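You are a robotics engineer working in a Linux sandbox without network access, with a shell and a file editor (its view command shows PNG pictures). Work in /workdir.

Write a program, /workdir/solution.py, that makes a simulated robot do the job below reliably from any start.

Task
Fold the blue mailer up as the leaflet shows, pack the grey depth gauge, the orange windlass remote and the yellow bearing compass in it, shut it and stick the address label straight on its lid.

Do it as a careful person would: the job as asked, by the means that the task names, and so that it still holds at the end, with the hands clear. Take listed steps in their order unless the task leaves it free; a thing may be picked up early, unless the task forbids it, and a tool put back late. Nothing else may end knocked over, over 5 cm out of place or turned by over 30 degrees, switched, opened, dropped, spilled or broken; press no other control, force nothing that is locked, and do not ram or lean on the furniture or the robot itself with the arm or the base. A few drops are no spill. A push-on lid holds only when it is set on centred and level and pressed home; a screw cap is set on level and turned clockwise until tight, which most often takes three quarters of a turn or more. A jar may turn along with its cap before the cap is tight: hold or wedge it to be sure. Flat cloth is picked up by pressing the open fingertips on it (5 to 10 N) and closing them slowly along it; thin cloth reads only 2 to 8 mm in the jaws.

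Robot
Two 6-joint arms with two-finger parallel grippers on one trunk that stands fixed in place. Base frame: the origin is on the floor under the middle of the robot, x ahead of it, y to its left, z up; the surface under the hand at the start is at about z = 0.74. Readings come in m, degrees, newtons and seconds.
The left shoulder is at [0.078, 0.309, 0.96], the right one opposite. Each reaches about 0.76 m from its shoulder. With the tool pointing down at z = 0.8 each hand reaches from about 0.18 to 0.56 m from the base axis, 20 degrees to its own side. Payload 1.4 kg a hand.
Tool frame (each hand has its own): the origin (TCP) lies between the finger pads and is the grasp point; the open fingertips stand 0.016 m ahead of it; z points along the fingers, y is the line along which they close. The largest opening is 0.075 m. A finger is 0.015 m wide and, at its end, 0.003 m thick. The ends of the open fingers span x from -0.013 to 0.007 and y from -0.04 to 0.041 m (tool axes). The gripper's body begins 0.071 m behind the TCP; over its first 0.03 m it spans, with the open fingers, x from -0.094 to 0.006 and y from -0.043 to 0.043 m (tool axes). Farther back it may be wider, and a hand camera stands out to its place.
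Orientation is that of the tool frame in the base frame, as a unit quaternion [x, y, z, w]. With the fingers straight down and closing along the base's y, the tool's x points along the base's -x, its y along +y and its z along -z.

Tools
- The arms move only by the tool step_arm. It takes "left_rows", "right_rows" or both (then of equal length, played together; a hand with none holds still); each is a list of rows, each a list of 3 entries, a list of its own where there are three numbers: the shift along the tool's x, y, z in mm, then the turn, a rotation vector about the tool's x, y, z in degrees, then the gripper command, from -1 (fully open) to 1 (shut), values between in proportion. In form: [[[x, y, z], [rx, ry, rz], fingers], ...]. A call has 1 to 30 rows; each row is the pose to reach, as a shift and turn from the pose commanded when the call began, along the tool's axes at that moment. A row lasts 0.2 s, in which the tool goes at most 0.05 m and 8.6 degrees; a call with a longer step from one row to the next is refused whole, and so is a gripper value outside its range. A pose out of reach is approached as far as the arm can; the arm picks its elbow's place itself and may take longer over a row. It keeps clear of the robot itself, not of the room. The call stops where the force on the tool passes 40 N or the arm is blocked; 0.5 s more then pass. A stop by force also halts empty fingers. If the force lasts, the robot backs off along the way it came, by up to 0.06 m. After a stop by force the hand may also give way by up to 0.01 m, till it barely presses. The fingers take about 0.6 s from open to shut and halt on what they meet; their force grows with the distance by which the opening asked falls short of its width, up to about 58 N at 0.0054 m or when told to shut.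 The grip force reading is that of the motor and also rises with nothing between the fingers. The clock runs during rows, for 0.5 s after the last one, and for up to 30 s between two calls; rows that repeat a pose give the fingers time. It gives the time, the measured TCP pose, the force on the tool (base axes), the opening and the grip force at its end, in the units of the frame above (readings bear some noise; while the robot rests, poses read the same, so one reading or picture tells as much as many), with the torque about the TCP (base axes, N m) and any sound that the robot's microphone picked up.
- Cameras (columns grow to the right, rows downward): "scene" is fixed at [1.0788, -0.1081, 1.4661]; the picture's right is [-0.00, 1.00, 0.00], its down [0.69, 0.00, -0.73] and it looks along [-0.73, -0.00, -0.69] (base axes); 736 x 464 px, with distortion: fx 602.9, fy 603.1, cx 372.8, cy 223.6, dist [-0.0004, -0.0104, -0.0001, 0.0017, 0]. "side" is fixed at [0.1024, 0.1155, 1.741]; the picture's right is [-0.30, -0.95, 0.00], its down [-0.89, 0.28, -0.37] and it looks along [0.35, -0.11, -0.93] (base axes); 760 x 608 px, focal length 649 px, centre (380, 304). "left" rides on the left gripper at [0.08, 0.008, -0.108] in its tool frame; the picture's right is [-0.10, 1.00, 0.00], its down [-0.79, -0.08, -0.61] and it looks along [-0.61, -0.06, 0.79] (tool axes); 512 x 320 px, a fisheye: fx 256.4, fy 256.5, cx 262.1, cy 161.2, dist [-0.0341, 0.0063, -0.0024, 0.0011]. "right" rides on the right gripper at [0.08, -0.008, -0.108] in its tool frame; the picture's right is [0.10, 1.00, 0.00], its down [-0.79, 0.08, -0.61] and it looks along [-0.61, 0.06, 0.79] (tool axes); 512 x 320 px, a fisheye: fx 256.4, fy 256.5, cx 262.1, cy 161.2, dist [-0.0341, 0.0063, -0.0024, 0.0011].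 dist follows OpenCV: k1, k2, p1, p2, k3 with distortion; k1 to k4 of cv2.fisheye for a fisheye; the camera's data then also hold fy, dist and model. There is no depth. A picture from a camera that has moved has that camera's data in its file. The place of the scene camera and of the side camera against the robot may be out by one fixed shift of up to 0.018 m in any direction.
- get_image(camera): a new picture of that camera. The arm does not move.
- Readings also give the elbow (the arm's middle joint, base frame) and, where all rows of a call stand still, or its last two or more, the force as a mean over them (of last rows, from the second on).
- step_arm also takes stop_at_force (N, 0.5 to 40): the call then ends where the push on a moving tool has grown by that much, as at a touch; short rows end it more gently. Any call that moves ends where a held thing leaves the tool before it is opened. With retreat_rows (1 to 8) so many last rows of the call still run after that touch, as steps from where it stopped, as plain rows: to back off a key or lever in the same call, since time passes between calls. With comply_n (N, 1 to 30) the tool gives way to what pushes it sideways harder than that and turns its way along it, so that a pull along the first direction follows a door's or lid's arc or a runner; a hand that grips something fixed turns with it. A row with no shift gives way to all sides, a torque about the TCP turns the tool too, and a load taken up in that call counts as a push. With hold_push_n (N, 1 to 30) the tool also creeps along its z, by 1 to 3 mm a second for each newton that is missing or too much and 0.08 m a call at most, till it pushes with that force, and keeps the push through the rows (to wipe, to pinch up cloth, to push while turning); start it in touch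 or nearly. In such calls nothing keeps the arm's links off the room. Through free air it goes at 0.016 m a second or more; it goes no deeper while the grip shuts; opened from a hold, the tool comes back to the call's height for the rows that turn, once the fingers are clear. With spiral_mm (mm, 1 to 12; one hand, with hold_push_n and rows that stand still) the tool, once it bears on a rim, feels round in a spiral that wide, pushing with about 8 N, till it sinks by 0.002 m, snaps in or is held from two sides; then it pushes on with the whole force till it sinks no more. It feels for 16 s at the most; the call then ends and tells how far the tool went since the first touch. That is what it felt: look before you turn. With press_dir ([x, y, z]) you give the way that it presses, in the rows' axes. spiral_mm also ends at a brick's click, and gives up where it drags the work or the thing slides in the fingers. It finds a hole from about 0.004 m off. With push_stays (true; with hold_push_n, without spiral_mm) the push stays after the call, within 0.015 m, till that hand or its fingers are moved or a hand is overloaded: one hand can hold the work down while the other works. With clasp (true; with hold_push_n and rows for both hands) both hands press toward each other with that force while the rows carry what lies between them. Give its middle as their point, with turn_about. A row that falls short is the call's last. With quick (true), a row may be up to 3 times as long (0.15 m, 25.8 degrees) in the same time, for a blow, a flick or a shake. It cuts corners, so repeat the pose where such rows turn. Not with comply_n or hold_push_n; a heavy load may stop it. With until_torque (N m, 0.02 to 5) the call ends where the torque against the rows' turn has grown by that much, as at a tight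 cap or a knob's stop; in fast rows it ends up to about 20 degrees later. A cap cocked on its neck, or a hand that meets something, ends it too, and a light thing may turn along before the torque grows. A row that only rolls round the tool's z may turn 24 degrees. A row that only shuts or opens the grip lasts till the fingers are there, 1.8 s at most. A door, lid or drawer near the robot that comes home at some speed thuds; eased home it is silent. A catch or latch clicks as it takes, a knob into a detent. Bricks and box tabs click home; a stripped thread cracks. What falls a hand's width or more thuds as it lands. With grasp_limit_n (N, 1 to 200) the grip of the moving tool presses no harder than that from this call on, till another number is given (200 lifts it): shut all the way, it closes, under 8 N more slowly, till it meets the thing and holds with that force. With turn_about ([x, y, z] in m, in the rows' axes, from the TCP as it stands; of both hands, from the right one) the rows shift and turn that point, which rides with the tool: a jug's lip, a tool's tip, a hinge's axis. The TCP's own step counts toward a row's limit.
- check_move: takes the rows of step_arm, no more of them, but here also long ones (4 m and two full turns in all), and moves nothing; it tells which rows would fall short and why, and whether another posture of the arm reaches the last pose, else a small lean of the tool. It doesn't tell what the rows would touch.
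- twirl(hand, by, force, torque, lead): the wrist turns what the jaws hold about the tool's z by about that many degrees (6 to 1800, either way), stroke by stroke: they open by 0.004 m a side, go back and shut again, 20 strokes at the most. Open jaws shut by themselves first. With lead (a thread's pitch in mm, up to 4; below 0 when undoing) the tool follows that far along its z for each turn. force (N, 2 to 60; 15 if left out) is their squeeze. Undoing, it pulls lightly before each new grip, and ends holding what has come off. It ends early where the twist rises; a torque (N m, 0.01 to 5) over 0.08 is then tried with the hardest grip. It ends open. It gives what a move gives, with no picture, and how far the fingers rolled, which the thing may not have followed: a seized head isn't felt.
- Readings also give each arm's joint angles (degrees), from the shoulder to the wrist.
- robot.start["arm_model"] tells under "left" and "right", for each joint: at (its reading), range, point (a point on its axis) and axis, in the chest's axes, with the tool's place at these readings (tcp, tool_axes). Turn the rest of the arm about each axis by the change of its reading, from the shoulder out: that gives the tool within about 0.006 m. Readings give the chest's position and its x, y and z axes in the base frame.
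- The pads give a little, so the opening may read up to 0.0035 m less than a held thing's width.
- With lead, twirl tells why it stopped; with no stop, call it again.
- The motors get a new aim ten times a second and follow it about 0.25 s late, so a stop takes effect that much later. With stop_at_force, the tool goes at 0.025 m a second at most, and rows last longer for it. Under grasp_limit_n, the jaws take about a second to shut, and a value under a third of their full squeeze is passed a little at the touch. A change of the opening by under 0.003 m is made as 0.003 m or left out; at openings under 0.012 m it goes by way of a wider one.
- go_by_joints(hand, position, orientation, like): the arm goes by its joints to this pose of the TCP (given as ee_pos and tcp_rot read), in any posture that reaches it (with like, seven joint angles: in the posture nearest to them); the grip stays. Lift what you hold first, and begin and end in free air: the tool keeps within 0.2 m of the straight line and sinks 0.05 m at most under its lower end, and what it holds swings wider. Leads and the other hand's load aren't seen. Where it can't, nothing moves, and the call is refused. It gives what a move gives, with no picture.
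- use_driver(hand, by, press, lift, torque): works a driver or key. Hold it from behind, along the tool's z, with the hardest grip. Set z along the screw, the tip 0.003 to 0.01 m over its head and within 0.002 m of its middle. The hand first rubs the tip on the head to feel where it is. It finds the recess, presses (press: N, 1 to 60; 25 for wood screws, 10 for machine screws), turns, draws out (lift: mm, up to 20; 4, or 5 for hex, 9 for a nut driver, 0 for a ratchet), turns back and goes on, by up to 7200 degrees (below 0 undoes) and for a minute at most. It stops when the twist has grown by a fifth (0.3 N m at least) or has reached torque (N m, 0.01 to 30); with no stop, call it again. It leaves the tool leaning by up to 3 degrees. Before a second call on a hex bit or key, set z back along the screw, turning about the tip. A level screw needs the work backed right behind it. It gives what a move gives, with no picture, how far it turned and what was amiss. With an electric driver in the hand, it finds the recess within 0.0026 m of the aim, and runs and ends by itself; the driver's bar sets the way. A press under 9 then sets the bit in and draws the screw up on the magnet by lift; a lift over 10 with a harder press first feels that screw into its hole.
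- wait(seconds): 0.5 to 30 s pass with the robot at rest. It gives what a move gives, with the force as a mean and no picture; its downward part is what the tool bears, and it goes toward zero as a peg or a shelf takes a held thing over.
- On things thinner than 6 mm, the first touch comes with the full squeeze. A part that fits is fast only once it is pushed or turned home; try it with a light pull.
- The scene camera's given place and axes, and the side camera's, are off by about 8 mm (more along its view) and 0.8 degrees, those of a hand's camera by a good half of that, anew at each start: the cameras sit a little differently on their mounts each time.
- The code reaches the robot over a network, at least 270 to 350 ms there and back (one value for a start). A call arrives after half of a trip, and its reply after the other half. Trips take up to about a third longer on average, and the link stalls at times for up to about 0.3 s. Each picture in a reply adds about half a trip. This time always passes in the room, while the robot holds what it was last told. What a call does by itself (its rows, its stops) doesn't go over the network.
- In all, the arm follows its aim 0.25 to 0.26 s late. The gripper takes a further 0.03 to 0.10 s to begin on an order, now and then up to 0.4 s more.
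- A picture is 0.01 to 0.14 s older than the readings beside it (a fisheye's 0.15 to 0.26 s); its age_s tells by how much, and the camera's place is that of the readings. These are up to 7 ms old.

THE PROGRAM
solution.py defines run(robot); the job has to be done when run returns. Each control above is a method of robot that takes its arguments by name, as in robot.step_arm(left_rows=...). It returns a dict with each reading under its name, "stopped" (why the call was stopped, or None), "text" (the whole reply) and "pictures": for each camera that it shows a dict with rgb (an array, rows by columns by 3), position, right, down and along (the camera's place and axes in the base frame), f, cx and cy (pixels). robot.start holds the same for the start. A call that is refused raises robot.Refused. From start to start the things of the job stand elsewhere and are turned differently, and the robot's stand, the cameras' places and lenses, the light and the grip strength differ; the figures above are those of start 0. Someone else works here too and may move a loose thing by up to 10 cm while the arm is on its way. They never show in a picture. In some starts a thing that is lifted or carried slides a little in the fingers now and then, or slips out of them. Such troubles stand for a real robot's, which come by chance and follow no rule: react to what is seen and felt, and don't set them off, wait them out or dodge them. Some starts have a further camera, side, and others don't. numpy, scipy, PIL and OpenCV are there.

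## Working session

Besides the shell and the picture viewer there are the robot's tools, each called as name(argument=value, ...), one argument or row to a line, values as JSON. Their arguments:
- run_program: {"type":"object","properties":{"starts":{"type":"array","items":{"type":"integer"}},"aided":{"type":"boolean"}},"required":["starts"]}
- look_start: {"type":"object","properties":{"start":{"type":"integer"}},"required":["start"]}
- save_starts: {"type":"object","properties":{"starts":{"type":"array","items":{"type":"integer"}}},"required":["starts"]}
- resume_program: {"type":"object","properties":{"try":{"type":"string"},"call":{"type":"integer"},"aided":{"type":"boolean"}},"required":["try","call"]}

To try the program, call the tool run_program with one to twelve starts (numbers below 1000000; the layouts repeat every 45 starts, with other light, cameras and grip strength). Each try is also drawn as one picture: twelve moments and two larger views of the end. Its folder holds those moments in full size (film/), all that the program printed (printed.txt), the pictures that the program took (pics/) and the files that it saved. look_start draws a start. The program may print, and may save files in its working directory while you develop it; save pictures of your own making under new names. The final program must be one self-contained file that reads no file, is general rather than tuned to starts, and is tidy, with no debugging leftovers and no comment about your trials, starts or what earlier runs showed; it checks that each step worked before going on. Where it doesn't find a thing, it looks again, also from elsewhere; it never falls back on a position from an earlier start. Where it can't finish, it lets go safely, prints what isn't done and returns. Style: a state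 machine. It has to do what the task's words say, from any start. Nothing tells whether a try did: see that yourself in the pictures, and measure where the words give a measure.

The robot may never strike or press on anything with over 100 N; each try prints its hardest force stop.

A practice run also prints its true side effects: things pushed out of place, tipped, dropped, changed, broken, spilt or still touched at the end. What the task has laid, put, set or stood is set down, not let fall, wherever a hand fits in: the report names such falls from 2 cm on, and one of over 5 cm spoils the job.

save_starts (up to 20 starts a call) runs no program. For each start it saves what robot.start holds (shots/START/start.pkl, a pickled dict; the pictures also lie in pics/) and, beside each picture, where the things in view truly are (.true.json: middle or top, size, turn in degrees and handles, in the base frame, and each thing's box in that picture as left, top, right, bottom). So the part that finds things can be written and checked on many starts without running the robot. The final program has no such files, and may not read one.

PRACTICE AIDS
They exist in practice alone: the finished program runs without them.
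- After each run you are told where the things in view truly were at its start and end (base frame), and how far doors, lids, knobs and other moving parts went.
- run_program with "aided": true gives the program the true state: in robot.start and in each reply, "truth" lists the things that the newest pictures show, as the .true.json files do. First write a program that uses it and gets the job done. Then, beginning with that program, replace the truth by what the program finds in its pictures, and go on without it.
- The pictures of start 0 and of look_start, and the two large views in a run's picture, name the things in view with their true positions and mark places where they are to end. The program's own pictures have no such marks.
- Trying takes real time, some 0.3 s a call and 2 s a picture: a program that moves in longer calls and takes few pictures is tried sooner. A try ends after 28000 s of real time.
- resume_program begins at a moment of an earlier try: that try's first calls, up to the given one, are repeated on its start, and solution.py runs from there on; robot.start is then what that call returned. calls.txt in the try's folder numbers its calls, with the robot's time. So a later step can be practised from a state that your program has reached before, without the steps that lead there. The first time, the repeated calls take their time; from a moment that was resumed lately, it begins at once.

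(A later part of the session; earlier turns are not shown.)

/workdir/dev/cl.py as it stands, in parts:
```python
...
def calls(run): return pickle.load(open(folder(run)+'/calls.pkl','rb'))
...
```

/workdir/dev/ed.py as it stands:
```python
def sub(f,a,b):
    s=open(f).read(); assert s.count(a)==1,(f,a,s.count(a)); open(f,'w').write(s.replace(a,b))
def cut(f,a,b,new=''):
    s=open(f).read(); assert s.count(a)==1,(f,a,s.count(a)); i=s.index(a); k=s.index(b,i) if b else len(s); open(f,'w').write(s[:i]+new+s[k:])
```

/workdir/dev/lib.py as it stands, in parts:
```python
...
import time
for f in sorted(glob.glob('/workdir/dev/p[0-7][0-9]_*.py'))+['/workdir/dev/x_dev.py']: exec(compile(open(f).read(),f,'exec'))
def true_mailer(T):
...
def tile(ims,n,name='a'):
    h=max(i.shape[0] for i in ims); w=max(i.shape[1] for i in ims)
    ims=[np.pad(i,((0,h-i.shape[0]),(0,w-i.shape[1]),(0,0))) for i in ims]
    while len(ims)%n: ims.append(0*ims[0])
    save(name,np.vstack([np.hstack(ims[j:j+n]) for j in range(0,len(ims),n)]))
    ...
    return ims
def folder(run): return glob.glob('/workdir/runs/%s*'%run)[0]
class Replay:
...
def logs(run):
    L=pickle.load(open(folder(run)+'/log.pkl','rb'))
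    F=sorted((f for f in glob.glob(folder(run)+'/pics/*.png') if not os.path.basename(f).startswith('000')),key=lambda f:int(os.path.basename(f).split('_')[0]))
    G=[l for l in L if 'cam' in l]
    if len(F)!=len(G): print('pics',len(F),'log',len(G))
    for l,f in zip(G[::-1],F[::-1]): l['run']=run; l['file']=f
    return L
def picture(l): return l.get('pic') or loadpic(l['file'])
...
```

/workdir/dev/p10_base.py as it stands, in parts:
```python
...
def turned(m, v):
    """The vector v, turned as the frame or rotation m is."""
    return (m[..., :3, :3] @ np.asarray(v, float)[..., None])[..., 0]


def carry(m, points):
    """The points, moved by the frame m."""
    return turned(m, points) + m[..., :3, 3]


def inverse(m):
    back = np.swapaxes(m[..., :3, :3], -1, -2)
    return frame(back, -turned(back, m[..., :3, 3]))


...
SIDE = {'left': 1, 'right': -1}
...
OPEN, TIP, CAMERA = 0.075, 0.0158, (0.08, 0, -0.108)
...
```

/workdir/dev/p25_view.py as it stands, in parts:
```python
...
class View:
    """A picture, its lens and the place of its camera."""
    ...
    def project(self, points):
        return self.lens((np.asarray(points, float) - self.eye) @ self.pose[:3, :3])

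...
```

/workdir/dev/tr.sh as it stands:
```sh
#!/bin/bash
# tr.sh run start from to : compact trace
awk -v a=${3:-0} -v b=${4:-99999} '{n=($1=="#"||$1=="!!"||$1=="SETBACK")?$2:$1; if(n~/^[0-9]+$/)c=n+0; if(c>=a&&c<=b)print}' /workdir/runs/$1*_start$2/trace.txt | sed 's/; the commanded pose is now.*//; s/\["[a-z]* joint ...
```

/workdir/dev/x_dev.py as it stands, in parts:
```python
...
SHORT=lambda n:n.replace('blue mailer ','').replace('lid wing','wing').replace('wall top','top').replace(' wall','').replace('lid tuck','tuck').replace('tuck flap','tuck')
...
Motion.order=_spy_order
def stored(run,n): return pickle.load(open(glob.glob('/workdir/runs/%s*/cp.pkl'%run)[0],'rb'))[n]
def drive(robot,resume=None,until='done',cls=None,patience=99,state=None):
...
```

```bash
cd /workdir/dev && cat > t40.py <<'E'
from cl import *
def rolls(run):
    C=calls(run); prev=None
    for c in C:
        if 'roll_in' in c['stack'] and c.get('truth'):
            h=[h for h in SIDE if c['rows'][h]]; h=prev if len(h)>1 else h[0]; prev=h
            r=c['arms'][h]; B=inverse(c['place']); M=np.array([1,SIDE[h],1])
            d=turned(B,carry(r['pose'],(0,0,TIP))-carry(r['meant'],(0,0,TIP)))*1000*M
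            T={SHORT(t['name']):t['now'] for t in c['truth'] if 'now' in t}; m=[t for t in c['truth'] if t['name']=='blue mailer'][0]
            if c['line'][-1]==2334: m0=m; print('--',run,h)
            dm=turned(B,np.array(m['centre'])-m0['centre'])*1000*M
            print(c['n'],c['line'][-1]-2330,'lag',d.round().astype(int).tolist(),'op%.0f'%(1000*r['opening']),'Fz%.0f'%r['force'][2],'|',' '.join('%.0f'%T.get(n,-9) for n in(h+' outer',h+' top',h+' inner','front','back')),'| box',dm.round().astype(int).tolist(),'%.0f'%((m['yaw']-m0['yaw'])*SIDE[h]),(c['stopped'] or '')[20:40])
if __name__=='__main__':
    for r in sys.argv[1:]: rolls(r)
E
python3 t40.py 063_start{1,5,6,8,9,10} | sed 's/, /,/g'
```

```text
-- 063_start1 left
508 4 lag [-2,2,1] op0 Fz4 | -0 0 13 -9 92 | box [0,0,0] 0 
510 6 lag [2,3,2] op0 Fz0 | 59 11 30 -9 -9 | box [0,0,0] 0 
512 6 lag [-1,-1,0] op75 Fz0 | 70 6 22 -9 92 | box [0,-1,0] 0 
514 6 lag [2,10,2] op75 Fz2 | 86 13 36 -9 -9 | box [2,-2,-1] -1 
518 10 lag [2,8,6] op46 Fz4 | 87 14 72 -9 -9 | box [2,-2,-1] -2 
520 10 lag [7,-2,12] op17 Fz4 | 90 9 141 -9 -9 | box [3,-3,-1] -2 
522 12 lag [12,-9,26] op18 Fz10 | 90 22 136 -9 -9 | box [14,-1,-1] -8 
524 14 lag [14,-9,32] op18 Fz18 | 90 27 134 -9 -9 | box [15,-1,-1] -8 
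526 14 lag [13,-9,32] op18 Fz24 | 90 33 132 -9 -9 | box [15,-1,-1] -8 
528 14 lag [11,-7,23] op18 Fz28 | 90 42 128 -9 -9 | box [15,-1,-1] -8 
530 17 lag [17,-6,14] op21 Fz1 | 90 48 124 -9 -9 | box [17,-2,0] -8 ft hand): the arm wa
-- 063_start5 left
438 4 lag [1,1,2] op0 Fz4 | -0 0 13 -9 92 | box [0,0,0] 0 
440 6 lag [3,2,4] op0 Fz1 | 56 12 34 -9 92 | box [0,0,-1] 0 
442 6 lag [0,-1,2] op75 Fz1 | 68 7 25 -9 92 | box [0,0,-1] 0 
444 6 lag [1,7,3] op75 Fz2 | 86 13 38 -9 -9 | box [0,0,-1] 0 
448 10 lag [1,6,1] op46 Fz2 | 86 14 83 -9 -9 | box [0,-1,-1] -1 
450 10 lag [5,-1,12] op17 Fz6 | 90 11 140 -9 -9 | box [1,-1,-1] -1 
452 12 lag [16,-10,26] op18 Fz8 | 90 23 136 -9 -9 | box [9,2,-1] -5 
454 14 lag [16,-9,31] op18 Fz15 | 90 28 134 -9 -9 | box [9,1,-1] -6 
456 14 lag [17,-9,31] op17 Fz22 | 90 37 130 -9 -9 | box [10,2,-1] -6 
458 14 lag [17,-7,19] op17 Fz18 | 90 48 126 -9 -9 | box [10,2,-1] -6 
460 17 lag [8,-4,4] op21 Fz16 | 90 66 106 -9 -9 | box [9,2,-1] -5 
462 17 lag [7,-3,4] op15 Fz16 | 90 68 111 -9 -9 | box [9,1,0] -5 
464 17 lag [7,-13,4] op14 Fz21 | 90 68 112 -9 -9 | box [9,-1,-1] -4 
466 17 lag [5,-7,3] op20 Fz16 | 89 73 99 -9 -9 | box [8,0,-1] -4 
468 17 lag [3,-6,3] op15 Fz20 | 90 69 106 -9 -9 | box [8,-1,-1] -4 
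470 17 lag [3,-13,0] op17 Fz20 | 90 86 95 -9 -9 | box [7,-2,-1] -3 
472 18 lag [7,-3,-66] op16 Fz-1 | 90 84 95 -9 -9 | box [10,-2,0] -3 ft hand): the held t
474 18 lag [-4,3,-1] op24 Fz-2 | 90 84 95 -9 -9 | box [7,-1,-1] -3 
476 24 lag [-2,-3,1] op22 Fz-1 | 0 -9 -9 -9 -9 | box [7,1,-1] 3 
-- 063_start5 right
502 4 lag [-2,1,0] op0 Fz1 | 0 0 18 89 -9 | box [0,0,0] -0 
504 6 lag [0,3,0] op0 Fz1 | 63 8 31 -9 -9 | box [0,0,0] -0 
506 6 lag [-1,-2,2] op75 Fz0 | 71 5 26 -9 -9 | box [0,0,0] -0 
508 6 lag [-1,5,-2] op75 Fz2 | 90 14 42 -9 -9 | box [0,0,-1] -0 
512 10 lag [-1,3,-1] op46 Fz2 | 90 15 83 -9 -9 | box [0,-1,-1] -0 
514 10 lag [1,0,6] op19 Fz5 | 90 19 137 -9 -9 | box [1,-1,-1] -1 
516 12 lag [-4,-9,9] op17 Fz3 | 90 42 128 -9 -9 | box [6,-3,-1] -4 
518 14 lag [-2,-9,10] op17 Fz8 | 90 49 125 -9 -9 | box [6,-3,-1] -4 
520 14 lag [0,-10,12] op16 Fz-1 | 90 53 122 -9 -9 | box [8,-4,0] -3 ght hand): the held 
522 14 lag [-3,-8,7] op16 Fz17 | 90 55 121 -9 -9 | box [7,-4,-1] -3 
524 14 lag [-4,-8,5] op16 Fz24 | 90 57 120 -9 -9 | box [7,-4,-1] -3 
526 17 lag [-5,-7,4] op21 Fz22 | 90 56 112 -9 -9 | box [7,-4,-1] -3 
528 17 lag [-4,-6,5] op16 Fz23 | 90 60 114 -9 -9 | box [7,-4,-1] -3 
530 17 lag [-4,-10,4] op17 Fz25 | 90 69 111 -9 -9 | box [7,-4,-1] -3 
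532 17 lag [-5,-7,3] op20 Fz21 | 90 70 107 -9 -9 | box [7,-4,-1] -3 
534 17 lag [-5,-4,3] op16 Fz23 | 90 70 107 -9 -9 | box [7,-4,-1] -3 
536 17 lag [-4,-11,3] op18 Fz24 | 90 69 111 -9 -9 | box [7,-4,-1] -3 
538 17 lag [-4,-6,3] op21 Fz23 | 89 71 99 -9 -9 | box [7,-4,-1] -3 
540 17 lag [2,-10,10] op16 Fz2 | 90 64 110 -9 -9 | box [10,-5,0] -3 ght hand): the held 
542 17 lag [-3,-9,3] op16 Fz24 | 90 71 103 -9 -9 | box [9,-5,-1] -3 
544 17 lag [-2,-15,2] op18 Fz25 | 90 69 111 -9 -9 | box [9,-6,-1] -3 
546 17 lag [-4,-9,1] op22 Fz27 | 90 70 107 -9 -9 | box [9,-5,-1] -3 
548 17 lag [-4,-6,1] op16 Fz28 | 90 70 107 -9 -9 | box [9,-5,-1] -3 
550 17 lag [-4,-12,-2] op18 Fz28 | 90 69 110 -9 -9 | box [9,-5,-1] -3 
552 17 lag [-3,-8,3] op20 Fz22 | 89 74 97 -9 -9 | box [9,-5,-1] -3 
554 17 lag [-3,-7,3] op14 Fz26 | 90 69 106 -9 -9 | box [9,-5,-1] -3 
556 17 lag [-2,-12,2] op15 Fz25 | 90 72 108 -9 -9 | box [9,-6,-1] -3 
558 17 lag [0,-12,6] op21 Fz15 | 90 69 109 -9 -9 | box [9,-5,-1] -3 
560 17 lag [0,-9,6] op16 Fz13 | 90 70 109 -9 -9 | box [9,-5,-1] -3 
562 17 lag [0,-15,3] op18 Fz16 | 90 72 108 -9 -9 | box [9,-5,-1] -3 
564 17 lag [-2,-9,3] op21 Fz21 | 90 70 109 -9 -9 | box [9,-5,-1] -3 
566 17 lag [-2,-8,3] op18 Fz22 | 90 70 109 -9 -9 | box [9,-5,-1] -3 
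568 17 lag [-1,-18,0] op22 Fz24 | 90 72 108 -9 -9 | box [9,-5,-1] -3 
570 17 lag [-5,-7,-2] op22 Fz29 | 90 70 108 -9 -9 | box [9,-5,-1] -3 
572 17 lag [-5,-3,-2] op14 Fz30 | 90 70 107 -9 -9 | box [9,-5,-1] -3 
574 17 lag [-6,-9,-4] op16 Fz35 | 90 69 110 -9 -9 | box [9,-5,-1] -3 
576 18 lag [-6,5,-9] op24 Fz-1 | 52 42 75 -9 -9 | box [5,-3,0] -1 
-- 063_start6 left
695 4 lag [1,-2,1] op0 Fz0 | -0 0 13 -9 92 | box [0,0,0] 0 
697 6 lag [2,20,-2] op0 Fz0 | 46 12 34 -9 -9 | box [0,-1,1] 1 
699 6 lag [-1,13,-1] op74 Fz-0 | 55 6 23 -9 92 | box [3,-14,-1] 1 
701 6 lag [11,57,8] op74 Fz6 | 48 10 33 -9 92 | box [9,-22,-1] -2 
705 10 lag [10,12,1] op46 Fz2 | 60 10 105 -9 -9 | box [9,-19,-1] -1 
707 10 lag [29,3,34] op18 Fz7 | 72 7 110 -9 -9 | box [9,-18,-1] -2 
709 12 lag [33,11,40] op15 Fz4 | 34 9 116 -9 -9 | box [9,-18,-1] -2 
711 14 lag [14,3,11] op15 Fz3 | 13 11 155 -9 -9 | box [7,-17,-1] -1 
713 14 lag [12,1,11] op15 Fz11 | 14 12 155 -9 -9 | box [6,-15,-1] 0 
715 14 lag [21,3,21] op15 Fz1 | 19 8 155 -9 -9 | box [7,-16,0] 0 ft hand): the arm wa
-- 063_start8 left
434 4 lag [0,3,2] op0 Fz3 | -0 0 12 -9 90 | box [0,0,0] 0 
436 6 lag [-1,4,0] op0 Fz0 | 40 14 62 -9 -9 | box [0,0,-1] 0 
438 6 lag [0,0,-1] op75 Fz1 | 24 3 36 -9 -9 | box [0,0,-1] 0 
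440 6 lag [3,9,-1] op75 Fz3 | 26 12 88 -9 -9 | box [0,-1,-1] 0 
444 10 lag [2,10,-4] op46 Fz2 | 25 10 132 -9 -9 | box [0,-1,-1] 0 
446 10 lag [1,2,1] op18 Fz1 | 16 8 146 -9 -9 | box [0,-1,-1] 0 
448 12 lag [4,0,5] op15 Fz1 | 14 8 155 -9 -9 | box [1,0,-1] 0 
450 14 lag [2,2,0] op15 Fz3 | 6 18 154 -9 -9 | box [1,0,-1] 0 
452 14 lag [5,0,0] op15 Fz8 | 6 19 154 -9 -9 | box [1,0,-1] 0 
454 14 lag [4,0,-3] op16 Fz13 | 6 20 154 -9 -9 | box [1,0,-1] 0 
456 17 lag [3,2,-5] op21 Fz12 | 6 21 154 -9 -9 | box [1,0,-1] 0 
458 17 lag [3,3,-5] op16 Fz15 | 5 22 154 -9 -9 | box [0,0,-1] 0 
460 17 lag [4,-6,-5] op16 Fz15 | 5 21 154 -9 -9 | box [0,0,-1] 0 
462 17 lag [2,0,-5] op21 Fz12 | 5 22 154 -9 -9 | box [0,0,-1] 0 
464 17 lag [2,0,-5] op16 Fz13 | 5 22 154 -9 -9 | box [0,0,-1] 0 
466 17 lag [3,-6,-6] op17 Fz15 | 5 20 154 -9 -9 | box [0,0,-1] 0 
468 17 lag [1,-2,-6] op21 Fz11 | 5 22 154 -9 -9 | box [0,0,-1] 0 
470 17 lag [1,0,-6] op16 Fz15 | 5 22 154 -9 -9 | box [0,0,-1] 0 
472 17 lag [3,-8,-6] op17 Fz16 | 5 20 154 -9 -9 | box [0,0,-1] 0 
474 17 lag [0,-4,-7] op21 Fz19 | 5 22 154 -9 -9 | box [0,0,-1] 0 
476 17 lag [0,-1,-7] op16 Fz18 | 5 22 154 -9 -9 | box [0,0,-1] 0 
478 17 lag [-1,-6,-9] op17 Fz22 | 3 20 154 -9 -9 | box [0,0,-1] 0 
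480 17 lag [1,-2,-6] op21 Fz13 | 4 22 154 -9 -9 | box [0,0,-1] 0 
482 17 lag [1,0,-6] op13 Fz14 | 4 22 154 -9 -9 | box [0,0,-1] 0 
484 17 lag [2,-6,-6] op14 Fz17 | 4 21 154 -9 -9 | box [0,0,-1] 0 
486 17 lag [4,0,-2] op21 Fz8 | 4 22 154 -9 -9 | box [0,0,-1] 0 
488 17 lag [3,2,-1] op16 Fz7 | 4 22 154 -9 -9 | box [0,0,-1] 0 
490 17 lag [2,-7,-4] op16 Fz6 | 4 20 154 -9 -9 | box [0,0,-1] 0 
492 17 lag [-1,0,-6] op21 Fz17 | 0 21 154 -9 -9 | box [0,0,-1] 0 
494 17 lag [-2,2,-6] op18 Fz16 | 0 21 154 -9 -9 | box [0,0,-1] 0 
496 17 lag [0,-10,-9] op19 Fz17 | -0 18 154 -9 -9 | box [0,0,-1] 0 
498 17 lag [-3,-4,-8] op22 Fz21 | 0 22 154 -9 -9 | box [-1,1,-1] 0 
500 17 lag [-4,0,-8] op14 Fz22 | 0 22 154 -9 -9 | box [-1,1,-1] 0 
502 17 lag [-4,-3,-10] op14 Fz24 | 0 21 154 -9 -9 | box [-1,1,-1] 0 
504 18 lag [1,2,1] op24 Fz-1 | 11 -9 93 -9 -9 | box [0,1,-1] 0 
-- 063_start8 right
602 4 lag [-2,1,0] op0 Fz2 | -0 0 20 -9 92 | box [0,0,0] -0 
604 6 lag [0,3,0] op0 Fz-0 | 59 9 36 -9 -9 | box [-2,-2,0] -0 
606 6 lag [0,0,2] op75 Fz0 | 66 7 31 -9 -9 | box [-2,-2,0] -0 
608 6 lag [0,6,-2] op75 Fz2 | 86 13 50 -9 -9 | box [-2,-2,0] -0 
612 10 lag [1,4,0] op46 Fz3 | 87 13 87 -9 -9 | box [-2,-2,0] -0 
614 10 lag [4,-1,8] op18 Fz5 | 90 18 137 -9 -9 | box [-1,-2,0] -0 
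616 12 lag [-2,-9,19] op17 Fz13 | 90 41 129 -9 -9 | box [13,-4,0] -8 
618 14 lag [0,-9,20] op17 Fz15 | 90 51 124 -9 -9 | box [13,-4,0] -8 
620 14 lag [2,-7,13] op17 Fz19 | 90 57 122 -9 -9 | box [13,-4,0] -8 
622 14 lag [1,-6,7] op17 Fz24 | 90 60 120 -9 -9 | box [13,-4,0] -8 
624 17 lag [-1,-2,5] op19 Fz24 | 90 65 109 -9 -9 | box [13,-4,0] -8 
626 17 lag [-3,-8,5] op16 Fz24 | 90 68 109 -9 -9 | box [13,-7,0] -7 
628 17 lag [-2,-12,3] op19 Fz23 | 90 73 107 -9 -9 | box [13,-7,0] -7 
630 17 lag [-2,-6,3] op21 Fz22 | 90 81 98 -9 -9 | box [13,-6,0] -7 
632 18 lag [2,1,0] op24 Fz-1 | 90 81 98 -9 -9 | box [13,-6,0] -7 
634 24 lag [0,-1,-1] op22 Fz-0 | 10 -9 93 -9 -9 | box [13,6,0] 7 
-- 063_start9 left
519 4 lag [0,-1,0] op0 Fz2 | -0 0 14 -9 92 | box [0,0,0] 0 
521 6 lag [2,0,3] op0 Fz1 | 60 11 34 -9 -9 | box [0,0,0] 0 
523 6 lag [0,-4,0] op75 Fz0 | 70 6 26 -9 -9 | box [0,0,0] 0 
525 6 lag [-1,9,0] op75 Fz2 | 87 12 42 -9 -9 | box [0,0,0] 0 
529 10 lag [1,6,4] op46 Fz2 | 88 13 77 -9 -9 | box [0,0,0] 0 
531 10 lag [5,1,14] op17 Fz7 | 90 11 140 -9 -9 | box [0,0,0] 0 
533 12 lag [-19,-9,27] op16 Fz-1 | 90 20 136 -9 -9 | box [2,-1,2] 1 ft hand): the held t
535 12 lag [13,-5,24] op18 Fz8 | 90 34 131 -9 -9 | box [16,3,0] -7 
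537 14 lag [14,-4,29] op18 Fz14 | 90 39 129 -9 -9 | box [16,3,0] -8 
539 14 lag [15,-3,27] op18 Fz21 | 90 47 126 -9 -9 | box [16,3,0] -8 
541 14 lag [15,-3,17] op18 Fz21 | 90 57 122 -9 -9 | box [16,3,0] -8 
543 17 lag [19,3,14] op21 Fz0 | 90 57 120 -9 -9 | box [18,3,1] -7 ft hand): the arm wa
-- 063_start10 left
508 4 lag [-2,2,1] op0 Fz4 | -0 0 13 -9 92 | box [0,0,0] 0 
510 6 lag [2,3,2] op0 Fz0 | 59 11 30 -9 -9 | box [0,0,0] 0 
512 6 lag [-1,-1,0] op75 Fz0 | 70 6 22 -9 92 | box [0,-1,0] 0 
514 6 lag [2,10,2] op75 Fz2 | 86 13 36 -9 -9 | box [2,-2,-1] -1 
518 10 lag [2,8,6] op46 Fz4 | 87 14 72 -9 -9 | box [2,-2,-1] -2 
520 10 lag [7,-2,12] op17 Fz4 | 90 9 141 -9 -9 | box [3,-3,-1] -2 
522 12 lag [12,-9,26] op18 Fz10 | 90 22 136 -9 -9 | box [14,-1,-1] -8 
524 14 lag [14,-9,32] op18 Fz18 | 90 27 134 -9 -9 | box [15,-1,-1] -8 
526 14 lag [13,-9,32] op18 Fz24 | 90 33 132 -9 -9 | box [15,-1,-1] -8 
528 14 lag [11,-7,23] op18 Fz28 | 90 42 128 -9 -9 | box [15,-1,-1] -8 
530 17 lag [17,-6,14] op21 Fz1 | 90 48 124 -9 -9 | box [17,-2,0] -8 ft hand): the arm wa
```

```bash
cd /workdir/dev && python3 - <<'E'
from ed import *
sub('lib.py',"def folder(run): return glob.glob('/workdir/runs/%s*'%run)[0]","def folder(run): return sorted(glob.glob('/workdir/runs/%s*'%run))[0]")
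sub('x_dev.py',"open(glob.glob('/workdir/runs/%s*/cp.pkl'%run)[0],'rb')","open('/workdir/runs/%s/cp.pkl'%run,'rb')")
E
cat p20_model.py; cat p15_body.py | head -60; cat > t41.py <<'E'
from cl import *
def tab(o,t,i):
    a=np.radians(np.cumsum([o,t,i])); L=np.array([68.2,5,66.]); return -(L@np.cos(a)),L@np.sin(a)
def rolls(run):
    C=calls(run); prev=None
    for c in C:
        if 'roll_in' in c['stack'] and c.get('truth') and c['line'][-1]>=2344:
            h=[h for h in SIDE if c['rows'][h]]; h=prev if len(h)>1 else h[0]; prev=h
            r=c['arms'][h]
            T={SHORT(t['name']):t['now'] for t in c['truth'] if 'now' in t}
            F=[T.get(h+n,-9) for n in(' outer',' top',' inner')]
            print(c['n'],h[0],'op%.0f'%(1000*r['opening']),'sq%.0f'%r['squeeze'],'Fz%.0f'%r['force'][2],*F,'tab %.1f %.2f'%tab(*F))
for r in sys.argv[1:]: rolls(r)
E
python3 t41.py 063_start{1,5,8} | awk '$7>30 || $6>80'
```

```text
# ---------------------------------------------------------------- the mailer
# Its own frame lies on the table under the middle of the floor panel: u (x) points to the
# back wall, v (y) to the left. Outlines are in mm, for the flat blank.

TABLE = 0.74
CARD = 0.003


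def on_table(spot):
    """The frame at (x, y, yaw) on the table."""
    spot = np.asarray(spot, float)
    return frame(turn(Z, spot[..., 2]), vector(spot[..., 0], spot[..., 1], TABLE))


def spot_of(place):
    return vector(place[0, 3], place[1, 3], yaw_of(place))


def mirrored(half):
    return list(half) + [(u, -v) for u, v in reversed(half)]


def mailer_panels():
    """name: (parent, point on the crease, crease axis, outline)"""
    tuck = [(248.4, 87.5), (286, 87.5), (294.4, 85.8), (301.6, 81), (306.3, 74), (308, 65.5)]
    panels = {
        'floor': (None, (0, 0), Z, mirrored([(-61.5, 103.3), (61.5, 103.3)])),
        'front': ('floor', (-61.5, 0), Y, mirrored([(-128.3, 100), (-61.5, 100)])),
        'back': ('floor', (61.5, 0), -Y, mirrored([(61.5, 100), (128.5, 100)])),
        'lid': ('back', (128.5, 0), -Y, mirrored([(128.5, 92), (248.4, 92)])),
        'tuck': ('lid', (248.4, 0), -Y, mirrored(tuck)),
    }
    ear = [(65, 100), (65, 155), (67.5, 157.5), (111, 157.5), (124, 133), (126.3, 100)]
    wing = [(130, 92), (133.5, 105), (144, 121), (161, 136.5), (182, 150.5), (221, 150.5), (241, 92)]
    for name, s in SIDE.items():
        for part, parent, crease, outline in (
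                ('front ear', 'front', 100, [(-u, v) for u, v in ear]),
                ('back ear', 'back', 100, ear),
                ('outer', 'floor', 103.3, [(-63, 103.3), (-63, 170.3), (63, 170.3), (63, 103.3)]),
                ('top', name + ' outer', 170.3, [(-59, 170.3), (-59, 177.1), (59, 177.1), (59, 170.3)]),
                ('inner', name + ' top', 177.1, [(-58.5, 177.1), (-56.5, 242.5), (56.5, 242.5), (58.5, 177.1)]),
                ('wing', 'lid', 92, wing)):
            panels[name + ' ' + part] = (parent, (0, s * crease), s * X, [(u, s * v) for u, v in outline])
    result = {}
    for name, (parent, point, axis, outline) in panels.items():
        outline = np.array(outline, float) / 1000
        if cv2.contourArea(outline.astype(np.float32), oriented=True) < 0:
            outline = outline[::-1]
        result[name] = (parent, np.array([point[0] / 1000, point[1] / 1000, CARD / 2]), axis, outline)
    return result


PANELS = mailer_panels()
NAMES = list(PANELS)
CREASE_POINTS, CREASE_AXES = (np.array([panel[k] for panel in PANELS.values()]) for k in (1, 2))


class Mailer:
    """Where the mailer lies, how far each crease is folded (degrees) and with what share of its full moment it resists."""

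    def __init__(self, place, folds=()):
        self.place = place
        self.folds = {name: 0.0 for name in NAMES[1:]} | dict(folds)
        self.efforts = dict.fromkeys(self.folds, 0.0)

    def folded(self, folds):
        return Mailer(self.place, self.folds | folds)

    def at(self, place):
        return Mailer(place, self.folds)

    def frames(self):
        """For each panel the frame that takes it from the flat blank to where it is."""
        frames = [self.place]
        for name, own in zip(NAMES[1:], hinge(CREASE_POINTS[1:], CREASE_AXES[1:], list(self.folds.values()))):
            frames.append(frames[NAMES.index(PANELS[name][0])] @ own)
        return np.array(frames)

    def panel(self, name):
        return self.frames()[NAMES.index(name)]


# ---------------------------------------------------------------- the robot's shape, as balls (x, y, z, radius)

def row_of_balls(a, b, radius, count):
    return [(*p, radius) for p in np.linspace(a, b, count)]


def finger_balls():
    """One finger in the tool frame, its inner face at y = 0."""
    balls = []
    for z, half in ((0.014, 0.002), (0.009, 0.0022), (0.002, 0.0026), (-0.007, 0.0032), (-0.018, 0.0045),
                    (-0.03, 0.007), (-0.044, 0.01), (-0.058, 0.012)):
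        heel = -0.006 - (0.016 - z) if z > -0.04 else -0.075 if z > -0.05 else -0.094
        balls += row_of_balls((0.007 - half, half, z), (heel + 1.4 * half, half, z), half,
                              2 + int((0.007 - heel) / 0.022))
    return np.array(balls)


FINGER = finger_balls()
PALM = np.array(
    [(x, y, -0.083, 0.014) for x in (-0.082, -0.056, -0.032, -0.006) for y in (-0.031, 0, 0.031)]
    + row_of_balls((-0.044, 0, -0.105), (-0.044, 0, -0.175), 0.032, 4)
    + [(-0.083, 0, -0.102, 0.018), (0.088, 0, -0.117, 0.022)]
    + row_of_balls((0, 0, -0.125), (0.06, 0, -0.118), 0.01, 4))
SHUT_HAND = np.vstack([FINGER, FINGER * (1, -1, 1, 1), PALM])
JAW = np.r_[np.ones(len(FINGER)), -np.ones(len(FINGER)), np.zeros(len(PALM))]
ARM = ((1, np.array(row_of_balls((0, 0, 0), (0, 0, UPPER_ARM), 0.045, 6))),
       (2, np.array(row_of_balls((0.04, 0, 0.055), (0.21, 0, 0.06), 0.042, 5) + [(0.245, 0, 0.06, 0.048)])),
       (3, np.array([(0.074, 0, 0.06, 0.04), (0.035, 0, 0.05, 0.036)])))
HAND = len(SHUT_HAND)
BASE = np.array([(0.0325, 0, 0.84), (0.1325, 0.43, 0.025)])


def moved_balls(m, balls):
    centres = balls[..., :3] @ np.swapaxes(m[..., :3, :3], -1, -2) + m[..., None, :3, 3]
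    return np.concatenate([centres, np.broadcast_to(balls[..., 3:], centres.shape[:-1] + (1,))], -1)


def arm_balls(frames, opening):
    """The hand and the arm in the base frame; the fingers come first."""
    hand = SHUT_HAND + scaled(JAW, opening)[..., None] * (0, 0.5, 0, 0)
    return np.concatenate([moved_balls(frames[..., 6, :, :], hand)]
                          + [moved_balls(frames[..., k, :, :], balls) for k, balls in ARM], -2)


def ball_gap(a, b):
    """The least gap between two sets of balls."""
    a, b = a.astype(np.float32), np.swapaxes(b, -1, -2).astype(np.float32)
    squares = (a[..., :3] ** 2).sum(-1, keepdims=True) - 2 * a[..., :3] @ b[..., :3, :]
    squares += (b[..., :3, :] ** 2).sum(-2, keepdims=True)
    return ((np.sqrt(abs(squares)) - b[..., 3:, :]).min(-1) - a[..., 3]).min(-1)


def box_gaps(balls, middle, half):
    x, y, z = (abs(balls[..., k] - middle[k]) - half[k] for k in range(3))
    outside = np.sqrt(np.maximum(x, 0) ** 2 + np.maximum(y, 0) ** 2 + np.maximum(z, 0) ** 2)
    return outside + np.minimum(np.maximum(np.maximum(x, y), z), 0) - balls[..., 3]
466 l op15 sq60 Fz20 90.5 82.0 84.0 tab 21.0 4.67
468 l op15 sq60 Fz28 90.5 80.4 86.3 tab 20.2 4.63
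470 l op11 sq18 Fz1 89.3 76.3 94.4 tab 15.5 4.44
454 l op18 sq16 Fz15 90.5 28.5 133.6 tab 22.8 9.59
456 l op17 sq14 Fz22 90.5 37.0 130.3 tab 17.6 7.65
458 l op17 sq12 Fz18 90.5 47.9 126.0 tab 10.8 5.83
460 l op21 sq1 Fz16 89.6 66.3 106.2 tab 13.2 4.87
462 l op15 sq0 Fz16 90.1 67.6 111.3 tab 5.9 4.11
464 l op14 sq34 Fz21 90.4 68.2 111.7 tab 4.8 4.02
466 l op20 sq0 Fz16 89.4 72.7 98.9 tab 14.4 4.55
468 l op15 sq11 Fz20 90.4 69.3 105.8 tab 10.3 4.14
470 l op17 sq7 Fz20 90.4 85.6 94.8 tab 4.5 2.55
472 l op16 sq0 Fz-1 89.6 84.5 94.8 tab 5.8 2.72
474 l op24 sq0 Fz-2 89.6 84.5 94.8 tab 5.8 2.72
518 r op17 sq7 Fz8 90.4 49.3 124.7 tab 10.7 5.75
520 r op16 sq1 Fz-1 90.4 52.6 122.2 tab 10.0 5.44
522 r op16 sq2 Fz17 90.3 55.2 120.7 tab 8.9 5.18
524 r op16 sq1 Fz24 90.3 56.9 119.5 tab 8.4 5.02
526 r op21 sq0 Fz22 89.5 56.4 112.1 tab 17.3 6.44
528 r op16 sq1 Fz23 89.9 59.8 114.2 tab 11.2 5.10
530 r op17 sq6 Fz25 90.4 69.2 110.8 tab 4.7 3.94
532 r op20 sq0 Fz21 89.7 69.6 107.0 tab 8.6 4.10
534 r op16 sq0 Fz23 89.7 70.0 106.6 tab 8.6 4.07
536 r op18 sq18 Fz24 90.4 69.2 110.8 tab 4.7 3.94
538 r op21 sq0 Fz23 89.3 71.2 99.4 tab 15.5 4.89
540 r op16 sq1 Fz2 89.9 63.5 109.8 tab 12.2 4.90
542 r op16 sq1 Fz24 89.5 71.4 102.8 tab 11.4 4.23
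544 r op18 sq20 Fz25 90.4 69.4 110.6 tab 4.7 3.93
546 r op22 sq0 Fz27 89.7 70.1 106.9 tab 8.1 4.03
548 r op16 sq0 Fz28 89.7 70.2 106.7 tab 8.3 4.03
550 r op18 sq19 Fz28 90.4 68.8 109.6 tab 6.5 3.99
552 r op20 sq0 Fz22 89.2 73.5 96.8 tab 15.8 4.79
554 r op14 sq14 Fz26 90.4 69.2 106.3 tab 9.9 4.11
556 r op15 sq28 Fz25 90.4 72.0 108.1 tab 4.7 3.71
558 r op21 sq0 Fz15 89.9 69.4 109.3 tab 6.2 3.99
560 r op16 sq0 Fz13 89.9 69.5 109.2 tab 6.2 3.98
562 r op18 sq21 Fz16 90.4 71.7 108.4 tab 4.7 3.74
564 r op21 sq0 Fz21 89.9 69.5 109.3 tab 6.1 3.98
566 r op18 sq0 Fz22 89.9 69.6 109.1 tab 6.2 3.97
568 r op22 sq31 Fz24 90.4 72.0 108.1 tab 4.7 3.71
570 r op22 sq0 Fz29 89.7 70.0 107.6 tab 7.4 4.01
572 r op14 sq0 Fz30 89.8 70.3 107.3 tab 7.5 3.97
574 r op16 sq23 Fz35 90.4 68.7 109.8 tab 6.4 3.99
576 r op24 sq0 Fz-1 51.8 41.6 75.1 tab 22.8 71.74
618 r op17 sq9 Fz15 90.4 51.1 124.5 tab 9.0 5.47
620 r op17 sq11 Fz19 90.4 57.3 121.9 tab 5.2 4.87
622 r op17 sq12 Fz24 90.4 59.8 119.8 tab 4.8 4.68
624 r op19 sq1 Fz24 89.7 64.7 109.2 tab 11.5 4.77
626 r op16 sq0 Fz24 89.9 68.2 109.4 tab 7.4 4.13
628 r op19 sq27 Fz23 90.4 73.2 106.9 tab 4.7 3.61
630 r op21 sq0 Fz22 89.6 81.4 97.9 tab 5.7 2.99
632 r op24 sq0 Fz-1 89.7 81.3 98.0 tab 5.7 2.99
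```

```bash
cd /workdir/dev && sed -i 's/np.array(\[68.2,5,66.\])/np.array([67,6.8,65.4])/' t41.py && python3 t41.py 063_start{1,5,8} | awk '$7>55' | cut -d' ' -f1,3- | tr '\n' ';' | fold -w 2000; echo; python3 cl.py 063_start1 440 480 left | cut -c1-170; ls ../runs/063_start1/pics | wc -l
```

```text
466 op15 sq60 Fz20 90.5 82.0 84.0 tab 22.6 4.29;468 op15 sq60 Fz28 90.5 80.4 86.3 tab 21.8 4.30;470 op11 sq18 Fz1 89.3 76.3 94.4 tab 17.1 4.28;460 op21 sq1 Fz16 89.6 66.3 106.2 tab 14.7 5.00;462 op15 sq0 Fz16 90.1 67.6 111.3 tab 7.5 4.19;464 op14 sq34 Fz21 90.4 68.2 111.7 tab 6.5 4.08;466 op20 sq0 Fz16 89.4 72.7 98.9 tab 16.0 4.49;468 op15 sq11 Fz20 90.4 69.3 105.8 tab 12.0 4.16;470 op17 sq7 Fz20 90.4 85.6 94.8 tab 6.3 2.08;472 op16 sq0 Fz-1 89.6 84.5 94.8 tab 7.6 2.31;474 op24 sq0 Fz-2 89.6 84.5 94.8 tab 7.6 2.31;522 op16 sq2 Fz17 90.3 55.2 120.7 tab 10.3 5.59;524 op16 sq1 Fz24 90.3 56.9 119.5 tab 9.8 5.39;526 op21 sq0 Fz22 89.5 56.4 112.1 tab 18.6 6.84;528 op16 sq1 Fz23 89.9 59.8 114.2 tab 12.7 5.40;530 op17 sq6 Fz25 90.4 69.2 110.8 tab 6.4 3.97;532 op20 sq0 Fz21 89.7 69.6 107.0 tab 10.2 4.14;534 op16 sq0 Fz23 89.7 70.0 106.6 tab 10.2 4.09;536 op18 sq18 Fz24 90.4 69.2 110.8 tab 6.4 3.97;538 op21 sq0 Fz23 89.3 71.2 99.4 tab 17.1 4.88;540 op16 sq1 Fz2 89.9 63.5 109.8 tab 13.7 5.10;542 op16 sq1 Fz24 89.5 71.4 102.8 tab 13.0 4.22;544 op18 sq20 Fz25 90.4 69.4 110.6 tab 6.4 3.95;546 op22 sq0 Fz27 89.7 70.1 106.9 tab 9.8 4.06;548 op16 sq0 Fz28 89.7 70.2 106.7 tab 9.9 4.05;550 op18 sq19 Fz28 90.4 68.8 109.6 tab 8.2 4.03;552 op20 sq0 Fz22 89.2 73.5 96.8 tab 17.5 4.71;554 op14 sq14 Fz26 90.4 69.2 106.3 tab 11.5 4.14;556 op15 sq28 Fz25 90.4 72.0 108.1 tab 6.4 3.66;558 op21 sq0 Fz15 89.9 69.4 109.3 tab 7.8 4.02;560 op16 sq0 Fz13 89.9 69.5 109.2 tab 7.8 4.01;562 op18 sq21 Fz16 90.4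 71.7 108.4 tab 6.4 3.69;564 op21 sq0 Fz21 89.9 69.5 109.3 tab 7.7 4.01;566 op18 sq0 Fz22 89.9 69.6 109.1 tab 7.9 4.00;568 op22 sq31 Fz24 90.4 72.0 108.1 tab 6.4 3.66;570 op22 sq0 Fz29 89.7 70.0 107.6 tab 9.1 4.03;572 op14 sq0 Fz30 89.8 70.3 107.3 tab 9.1 3.98;574 op16 sq23 Fz35 90.4 68.7 109.8 tab 8.1 4.04;620 op17 sq11 Fz19 90.4 57.3 121.9 tab 6.7 5.23;622 op17 sq12 Fz24 90.4 59.8 119.8 tab 6.4 4.98;624 op19 sq1 Fz24 89.7 64.7 109.2 tab 13.1 4.94;626 op16 sq0 Fz24 89.9 68.2 109.4 tab 9.0 4.20;628 o
p19 sq27 Fz23 90.4 73.2 106.9 tab 6.4 3.52;630 op21 sq0 Fz22 89.6 81.4 97.9 tab 7.5 2.67;632 op24 sq0 Fz-1 89.7 81.3 98.0 tab 7.5 2.67;
440 travel l14 lag[0,0,2] op0 F[0,0,-1]
441 settle l1 lag[2,0,-2] op0 F[3,2,-1]
442 settle l1 lag[-1,-2,0] op0 F[3,1,-1]
443 settle l1 lag[0,0,1] op0 F[-2,-1,0]
446 arrive l1 lag[-2,1,-1] op0 F[-2,-2,1]
447 settle l1 lag[0,0,0] op0 F[2,1,-1]
448 roll_in[2334] l3 lag[1,0,3] op0 F[-1,2,3] | Louter=-0 Ltop=0 Linner=12 bk=91 @386,-98,742 y-114
450 roll_in[2336] l22 lag[3,2,4] op0 F[0,0,0] | Louter=61 Ltop=10 Linner=29 bk=91 @386,-98,741 y-114
452 roll_in[2336] l12 lag[2,-1,3] op75 F[1,0,1] | Louter=69 Ltop=6 Linner=24 bk=91 @386,-98,741 y-114
454 roll_in[2336] l11 lag[1,4,2] op75 F[1,1,2] | Louter=90 Ltop=13 Linner=34 LfrE=90 LbkE=90 @386,-98,741 y-114
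456 wait[2337]
458 roll_in[2340] l9 lag[2,5,5] op46 F[-2,2,5] | Louter=90 Ltop=38 Linner=45 LfrE=90 LbkE=90 @386,-98,741 y-114
460 roll_in[2340] l9 lag[5,-1,14] op17 F[0,0,3] | Louter=90 Ltop=98 Linner=58 LfrE=90 LbkE=90 @386,-99,741 y-115
462 roll_in[2342] l10 lag[-10,-9,27] op14 F[0,1,1] | Louter=89 Ltop=95 Linner=68 LfrE=90 LbkE=90 @392,-100,742 y-117 !! row 3 (left hand): the held thing left the tool; 
464 roll_in[2342] l8 lag[7,-16,26] op15 F[-10,8,10] r8 lag[2,-10,-3] op2 F[5,-2,4] | Louter=90 Ltop=83 Linner=83 LfrE=93 LbkE=94 @399,-108,742 y-122
466 roll_in[2344] l3 lag[9,-16,32] op15 F[-13,7,20] | Louter=90 Ltop=82 Linner=84 LfrE=93 LbkE=94 @399,-108,741 y-122
468 roll_in[2344] l2 lag[7,-15,30] op15 F[-15,7,28] | Louter=90 Ltop=80 Linner=86 LfrE=93 LbkE=94 @399,-108,741 y-122
470 roll_in[2344] l2 lag[14,-21,40] op11 F[0,0,1] | Louter=89 Ltop=76 Linner=94 LfrE=90 LbkE=90 @400,-113,742 y-122 !! row 2 (left hand): the force on the tool passed i
472 withdraw l6 lag[-6,5,-9] op11 F[2,1,-1]
473 withdraw r6 lag[-6,7,-1] op20 F[0,0,-1]
474 anchor
475 travel l17 lag[0,0,0] op11 F[2,0,0]
476 anchor
477 travel r26 lag[-1,0,1] op20 F[-1,1,0]
478 travel l18 lag[1,-1,-1] op30 F[-3,1,-1]
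420
```

```bash
cd /workdir/dev && W=250 ./tr.sh 063 1 425 510; grep -h -i 'click' ../runs/06[1-3]*/trace.txt | cut -c1-200 | head -20; python3 - <<'E'
from lib import *
for l in logs('063_start1'):
    if 464<l['n']<490 and l['truth']: print(l['n'],l['cam'],[(SHORT(t['name']),t['now']) for t in l['truth'] if 'left' in t['name'] and 'wall' in t['name']])
E
```

```text
 429 look rs q0.77 (0.388 -0.103 -24) | 
 434 grasp r 2.3
 439 look ls q0.71 (0.387 -0.105 -25) | bk 91/37 RbkE 91/98
 445 look ls q0.70 (0.387 -0.104 -25) | RbkE 91/98 Linner 9/12
 457 held bk=90.8 Louter=90.4 Ltop=13.2 Linner=34.2 l op 74.8 lag 4.3 F [-0. 2. 1.] r op 2.3 lag 2.2 F [ 2. -0. 7.]
 !! 462 row 3 (left hand): the held thing left the tool
 !! 470 row 2 (left hand): the force on the tool passed its limit at 46 N
 SETBACK 471 row 2 (left hand): the force on the tool passed its limit at 46 N
 480 look ls q0.84 (0.395 -0.102 -32) bk=83 Louter=90 Ltop=78? Linner=102? | bk 83/91 RbkE 91/98
 482 look ls q0.82 (0.395 -0.102 -32) bk=83 Louter=90 Ltop=78? Linner=102? | bk 83/91 RbkE 91/98
 484 look lsl q0.81 (0.396 -0.100 -32) bk=82 Louter=90 Ltop=77? Linner=103? | bk 82/91 RbkE 91/98
 486 look lslr q0.81 (0.396 -0.098 -32) bk=82 Louter=90 Ltop=76? Linner=104? | 
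 488 look lslrl q0.80 (0.396 -0.099 -32) bk=82 Louter=90 Ltop=77? Linner=103? | 
 490 look lslrlr q0.78 (0.396 -0.098 -32) bk=82 Louter=90 Ltop=77? Linner=103? | 
 492 look lslrlrl q0.79 (0.396 -0.098 -32) bk=82 Louter=90 Ltop=76? Linner=104? | 
# 492 lock the first wall t1041 cpu135 | fr=86 RfrE=87 bk=83 Ltop=78 Rinner=18 Linner=101
 choose -0.3 l [0.112, 0.04, -46.69, -0.253] [ 6.3 2. 2. 1.9 2. -0.3 -0.2 2.5] 7s
 station -11.5 (0.343 -0.093 -17) r 4s
 station -0.4 (0.397 -0.144 -10) l 5s
 SETBACK 492 there is no room for the hands lock_first_wall/begin/prepare
 498 look rs q0.76 (0.396 -0.101 -32) | 
 500 look ls q0.87 (0.395 -0.101 -32) | 
# 500 lock the first wall t1084 cpu150 | fr=86 RfrE=87 bk=83 Ltop=78 Rinner=18 Linner=101
 choose -0.3 l [0.112, 0.04, -46.259, -0.499] [ 6.3 2. 2. 1.9 2. -0.3 -0.2 2.5] 6s
 station -11.2 (0.325 -0.034 -30) r 4s
 station -0.4 (0.375 -0.137 3) l 5s
 SETBACK 500 there is no room for the hands lock_first_wall/begin/prepare
 507 look rs q0.76 (0.396 -0.101 -32) | 
 509 look ls q0.86 (0.395 -0.101 -32) | 
# 509 lock the first wall t1119 cpu166 | fr=86 RfrE=87 bk=83 Ltop=78 Rinner=18 Linner=101
 choose -0.0 r [0.109, 0.022, 37.093, 0.678] [3.3 2. 2. 1.9 2. 1.2 1.6 1.6] help -0.0 [-0.01, 0.04, -31.89, -27.59, 0.05] 5s
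 station -10.8 (0.336 -0.053 -30) r 4s
 station -0.4 (0.376 -0.130 -16) l 4s
 SETBACK 509 there is no room for the hands lock_first_wall/begin/prepare
  SETBACK 612 the tabs of the left wall did not click lock_first_wall/roll_in
  SETBACK 540 the tabs of the left wall did not click lock_first_wall/roll_in
  !! 570 None ["left joints allow a turn about the tool's z of: [140.0, -100.0]", 'heard: click, click', 'stops so far: 1, the hardest at 42 N']
  !! 615 None ["right joints allow a turn about the tool's z of: [70.0, -180.0]", 'heard: click, click', 'stops so far: 1, the hardest at 42 N']
  !! 470 None ["left joints allow a turn about the tool's z of: [130.0, -110.0]", 'heard: click, click']
  SETBACK 577 the tabs of the right wall did not click lock_second_wall/roll_in
  SETBACK 505 the tabs of the left wall did not click lock_first_wall/roll_in
  !! 630 None ["right joints allow a turn about the tool's z of: [70.0, -180.0]", 'heard: click, click']
465 scene [('left top', 82.8), ('left inner', 82.8), ('left outer', 90.5)]
467 scene [('left top', 82.0), ('left inner', 84.0), ('left outer', 90.5)]
469 scene [('left top', 80.4), ('left inner', 86.3), ('left outer', 90.5)]
471 scene [('left top', 76.3), ('left inner', 94.4), ('left outer', 89.3)]
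479 left [('left top', 78.4), ('left inner', 100.9), ('left outer', 89.7)]
480 scene [('left top', 78.4), ('left inner', 100.9), ('left outer', 89.7)]
481 left [('left top', 78.4), ('left inner', 100.9), ('left outer', 89.7)]
482 scene [('left top', 78.4), ('left inner', 100.9), ('left outer', 89.7)]
484 left [('left top', 78.4), ('left inner', 100.9), ('left outer', 89.7)]
486 right [('left top', 78.4)]
488 left [('left top', 78.4), ('left inner', 100.9), ('left outer', 89.7)]
```

```bash
cd /workdir/dev && cat > pk.py <<'E'
# pk.py run n,n,n [zoom] : crops of the pictures taken at/after these calls
from lib import *
import sys
def crop(l,size=150,zoom=2,at=None):
    p=picture(l); v=View(p); im=v.rgb
    if l['cam'] in SIDE: return cv2.resize(im,None,fx=.9,fy=.9)
    T=[t for t in l['truth'] if t['name']==(at or 'blue mailer')]
    c=v.project(np.array(T[0]['centre'] if T else (.38,-.05,.74))+(0,0,.06*(not at))).astype(int)
    im=np.pad(im,((200,200),(200,200),(0,0)))[c[1]+200-size*3//4:c[1]+200+size*3//4,c[0]+200-size:c[0]+200+size]
    im=cv2.resize(im,None,fx=zoom,fy=zoom,interpolation=cv2.INTER_CUBIC); cv2.putText(im,str(l['n']),(3,14),0,.5,(255,0,0),1); return im
if __name__=='__main__':
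    ims=[]
    for a in sys.argv[1:]:
        run,ns=a.split(':'); L=logs(run)
        for n in ns.split(','):
            cam={'l':'left','r':'right','d':'side'}.get(n[-1],'scene'); n=int(n.rstrip('lrd'))
            ims.append(crop([l for l in L if l['n']>=n and l['cam']==cam][0],130,1.8))
    tile(ims,3)
E
python3 pk.py 063_start8:434,436,440 063_start6:695,697,701; W=200 ./tr.sh 063 8 380 436;  W=200 ./tr.sh 063 6 640 700; python3 cl.py 063_start8 434 441 left;  python3 cl.py 063_start6 695 702 left
```

```text
 380 look rs q0.76 (0.392 -0.013 -11) | 
 slide True (0.388 -0.012 -9) -> (0.392 -0.013 -11)
 choose 0.9 l [-0.107, 0.031, 77.177, -0.277] help 1.9 [-0.0, -0.16, 91.16, -40.0, 0.04] 2s
 386 look rs q0.73 (0.391 -0.013 -11) | 
 395 look ls q0.76 (0.390 -0.014 -11) | 
 398 grasp l 2.3
 401 held LfrE=146.8 l op 2.3 lag 1.4 F [-0. -0. -0.] r op 35.5 lag 4.6 F [-0. 0. 15.]
 405 look ls q0.74 (0.390 -0.014 -11) LfrE=88 | 
# 405 fold the ears t786 cpu105 | fr=86 bk=37 RfrE=88 RbkE=86 LfrE=88 LbkE=88 Linner=12 Rinner=20
# 405 lock the first wall t786 cpu105 | fr=86 bk=37 RfrE=88 RbkE=86 LfrE=88 LbkE=88 Linner=12 Rinner=20
 choose 0.8 r [0.109, 0.02, 38.284, 0.607] help 1.9 [-0.01, 0.14, 95.87, 14.78, 0.06] 4s
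 409 look ls q0.75 (0.390 -0.013 -11) | 
 418 look rs q0.75 (0.391 -0.012 -11) | 
 423 grasp r 2.1
 428 look ls q0.77 (0.388 -0.014 -11) | bk 90/37 RbkE 87/93
 431 look ls q0.75 (0.387 -0.014 -12) | RbkE 87/93
 640 held LfrE=146.3 l op 2.3 lag 3.3 F [ 1. -1. -2.] r op 38.4 lag 5.2 F [ 1. 1. 11.]
 644 look ls q0.80 (0.314 -0.065 -35) LfrE=84? | 
 646 look lsl q0.78 (0.314 -0.065 -35) LfrE=88 | 
# 646 fold the ears t1188 cpu125 | bk=39 fr=86 RbkE=84 RfrE=87 lid=3 LfrE=86 Rinner=11 Linner=13
# 646 lock the first wall t1188 cpu125 | bk=39 fr=86 RbkE=84 RfrE=87 lid=3 LfrE=86 Rinner=11 Linner=13
 choose -1.3 r [0.115, 0.044, 67.943, 0.235] [ 2.4 -1.3 2. -0.9 2. -1.3 -1. 2.8] 3s
 station 0.4 (0.381 0.006 -35) r 4s
 station 0.1 (0.388 0.022 -16) l 4s
 choose 1.7 r [0.106, 0.032, 36.512, 0.555] 1s
 651 look rs q0.80 (0.314 -0.065 -35) | 
 654 grasp r 2.3
 659 look rs q0.76 (0.384 0.005 -35) | 
 slide True (0.381 0.006 -35) -> (0.384 0.005 -35)
 choose 0.6 r [0.112, 0.02, 38.87, 0.849] [2. 0.9 2. 1.7 2. 0.9 0.9 1.8] help 1.6 [-0.02, 0.15, 90.52, 15.95, 0.06] 7s
 664 look ls q0.68 (0.383 0.005 -35) | 
 676 look rs q0.78 (0.383 0.007 -35) | 
 681 grasp r 2.1
 686 look ls q0.76 (0.382 0.006 -35) | bk 91/38 RbkE 85/92
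 690 look ls q0.72 (0.382 0.004 -36) | RbkE 85/92
434 roll_in[2334] l3 lag[0,3,2] op0 F[0,3,3] | Louter=-0 Ltop=0 Linner=12 bk=90 @396,-14,742 y-102
436 roll_in[2336] l25 lag[-1,4,0] op0 F[1,2,0] | Louter=40 Ltop=14 Linner=62 LfrE=88 @396,-14,741 y-102
438 roll_in[2336] l12 lag[0,0,-1] op75 F[0,0,1] | Louter=24 Ltop=3 Linner=36 LfrE=88 @396,-14,741 y-102
440 roll_in[2336] l12 lag[3,9,-1] op75 F[1,2,3] | Louter=26 Ltop=12 Linner=88 LfrE=88 LbkE=88 @396,-15,741 y-102
695 roll_in[2334] l3 lag[1,-2,1] op0 F[0,0,0] | Louter=-0 Ltop=0 Linner=13 bk=92 @388,3,742 y-126
697 roll_in[2336] l24 lag[2,20,-2] op0 F[1,4,0] | Louter=46 Ltop=12 Linner=34 LbkE=90 @387,2,743 y-125
699 roll_in[2336] l12 lag[-1,13,-1] op74 F[-1,1,0] | Louter=55 Ltop=6 Linner=23 bk=92 @382,-10,741 y-125
701 roll_in[2336] l12 lag[11,57,8] op74 F[-3,12,6] | Louter=48 Ltop=10 Linner=33 bk=92 @382,-20,741 y-128
```

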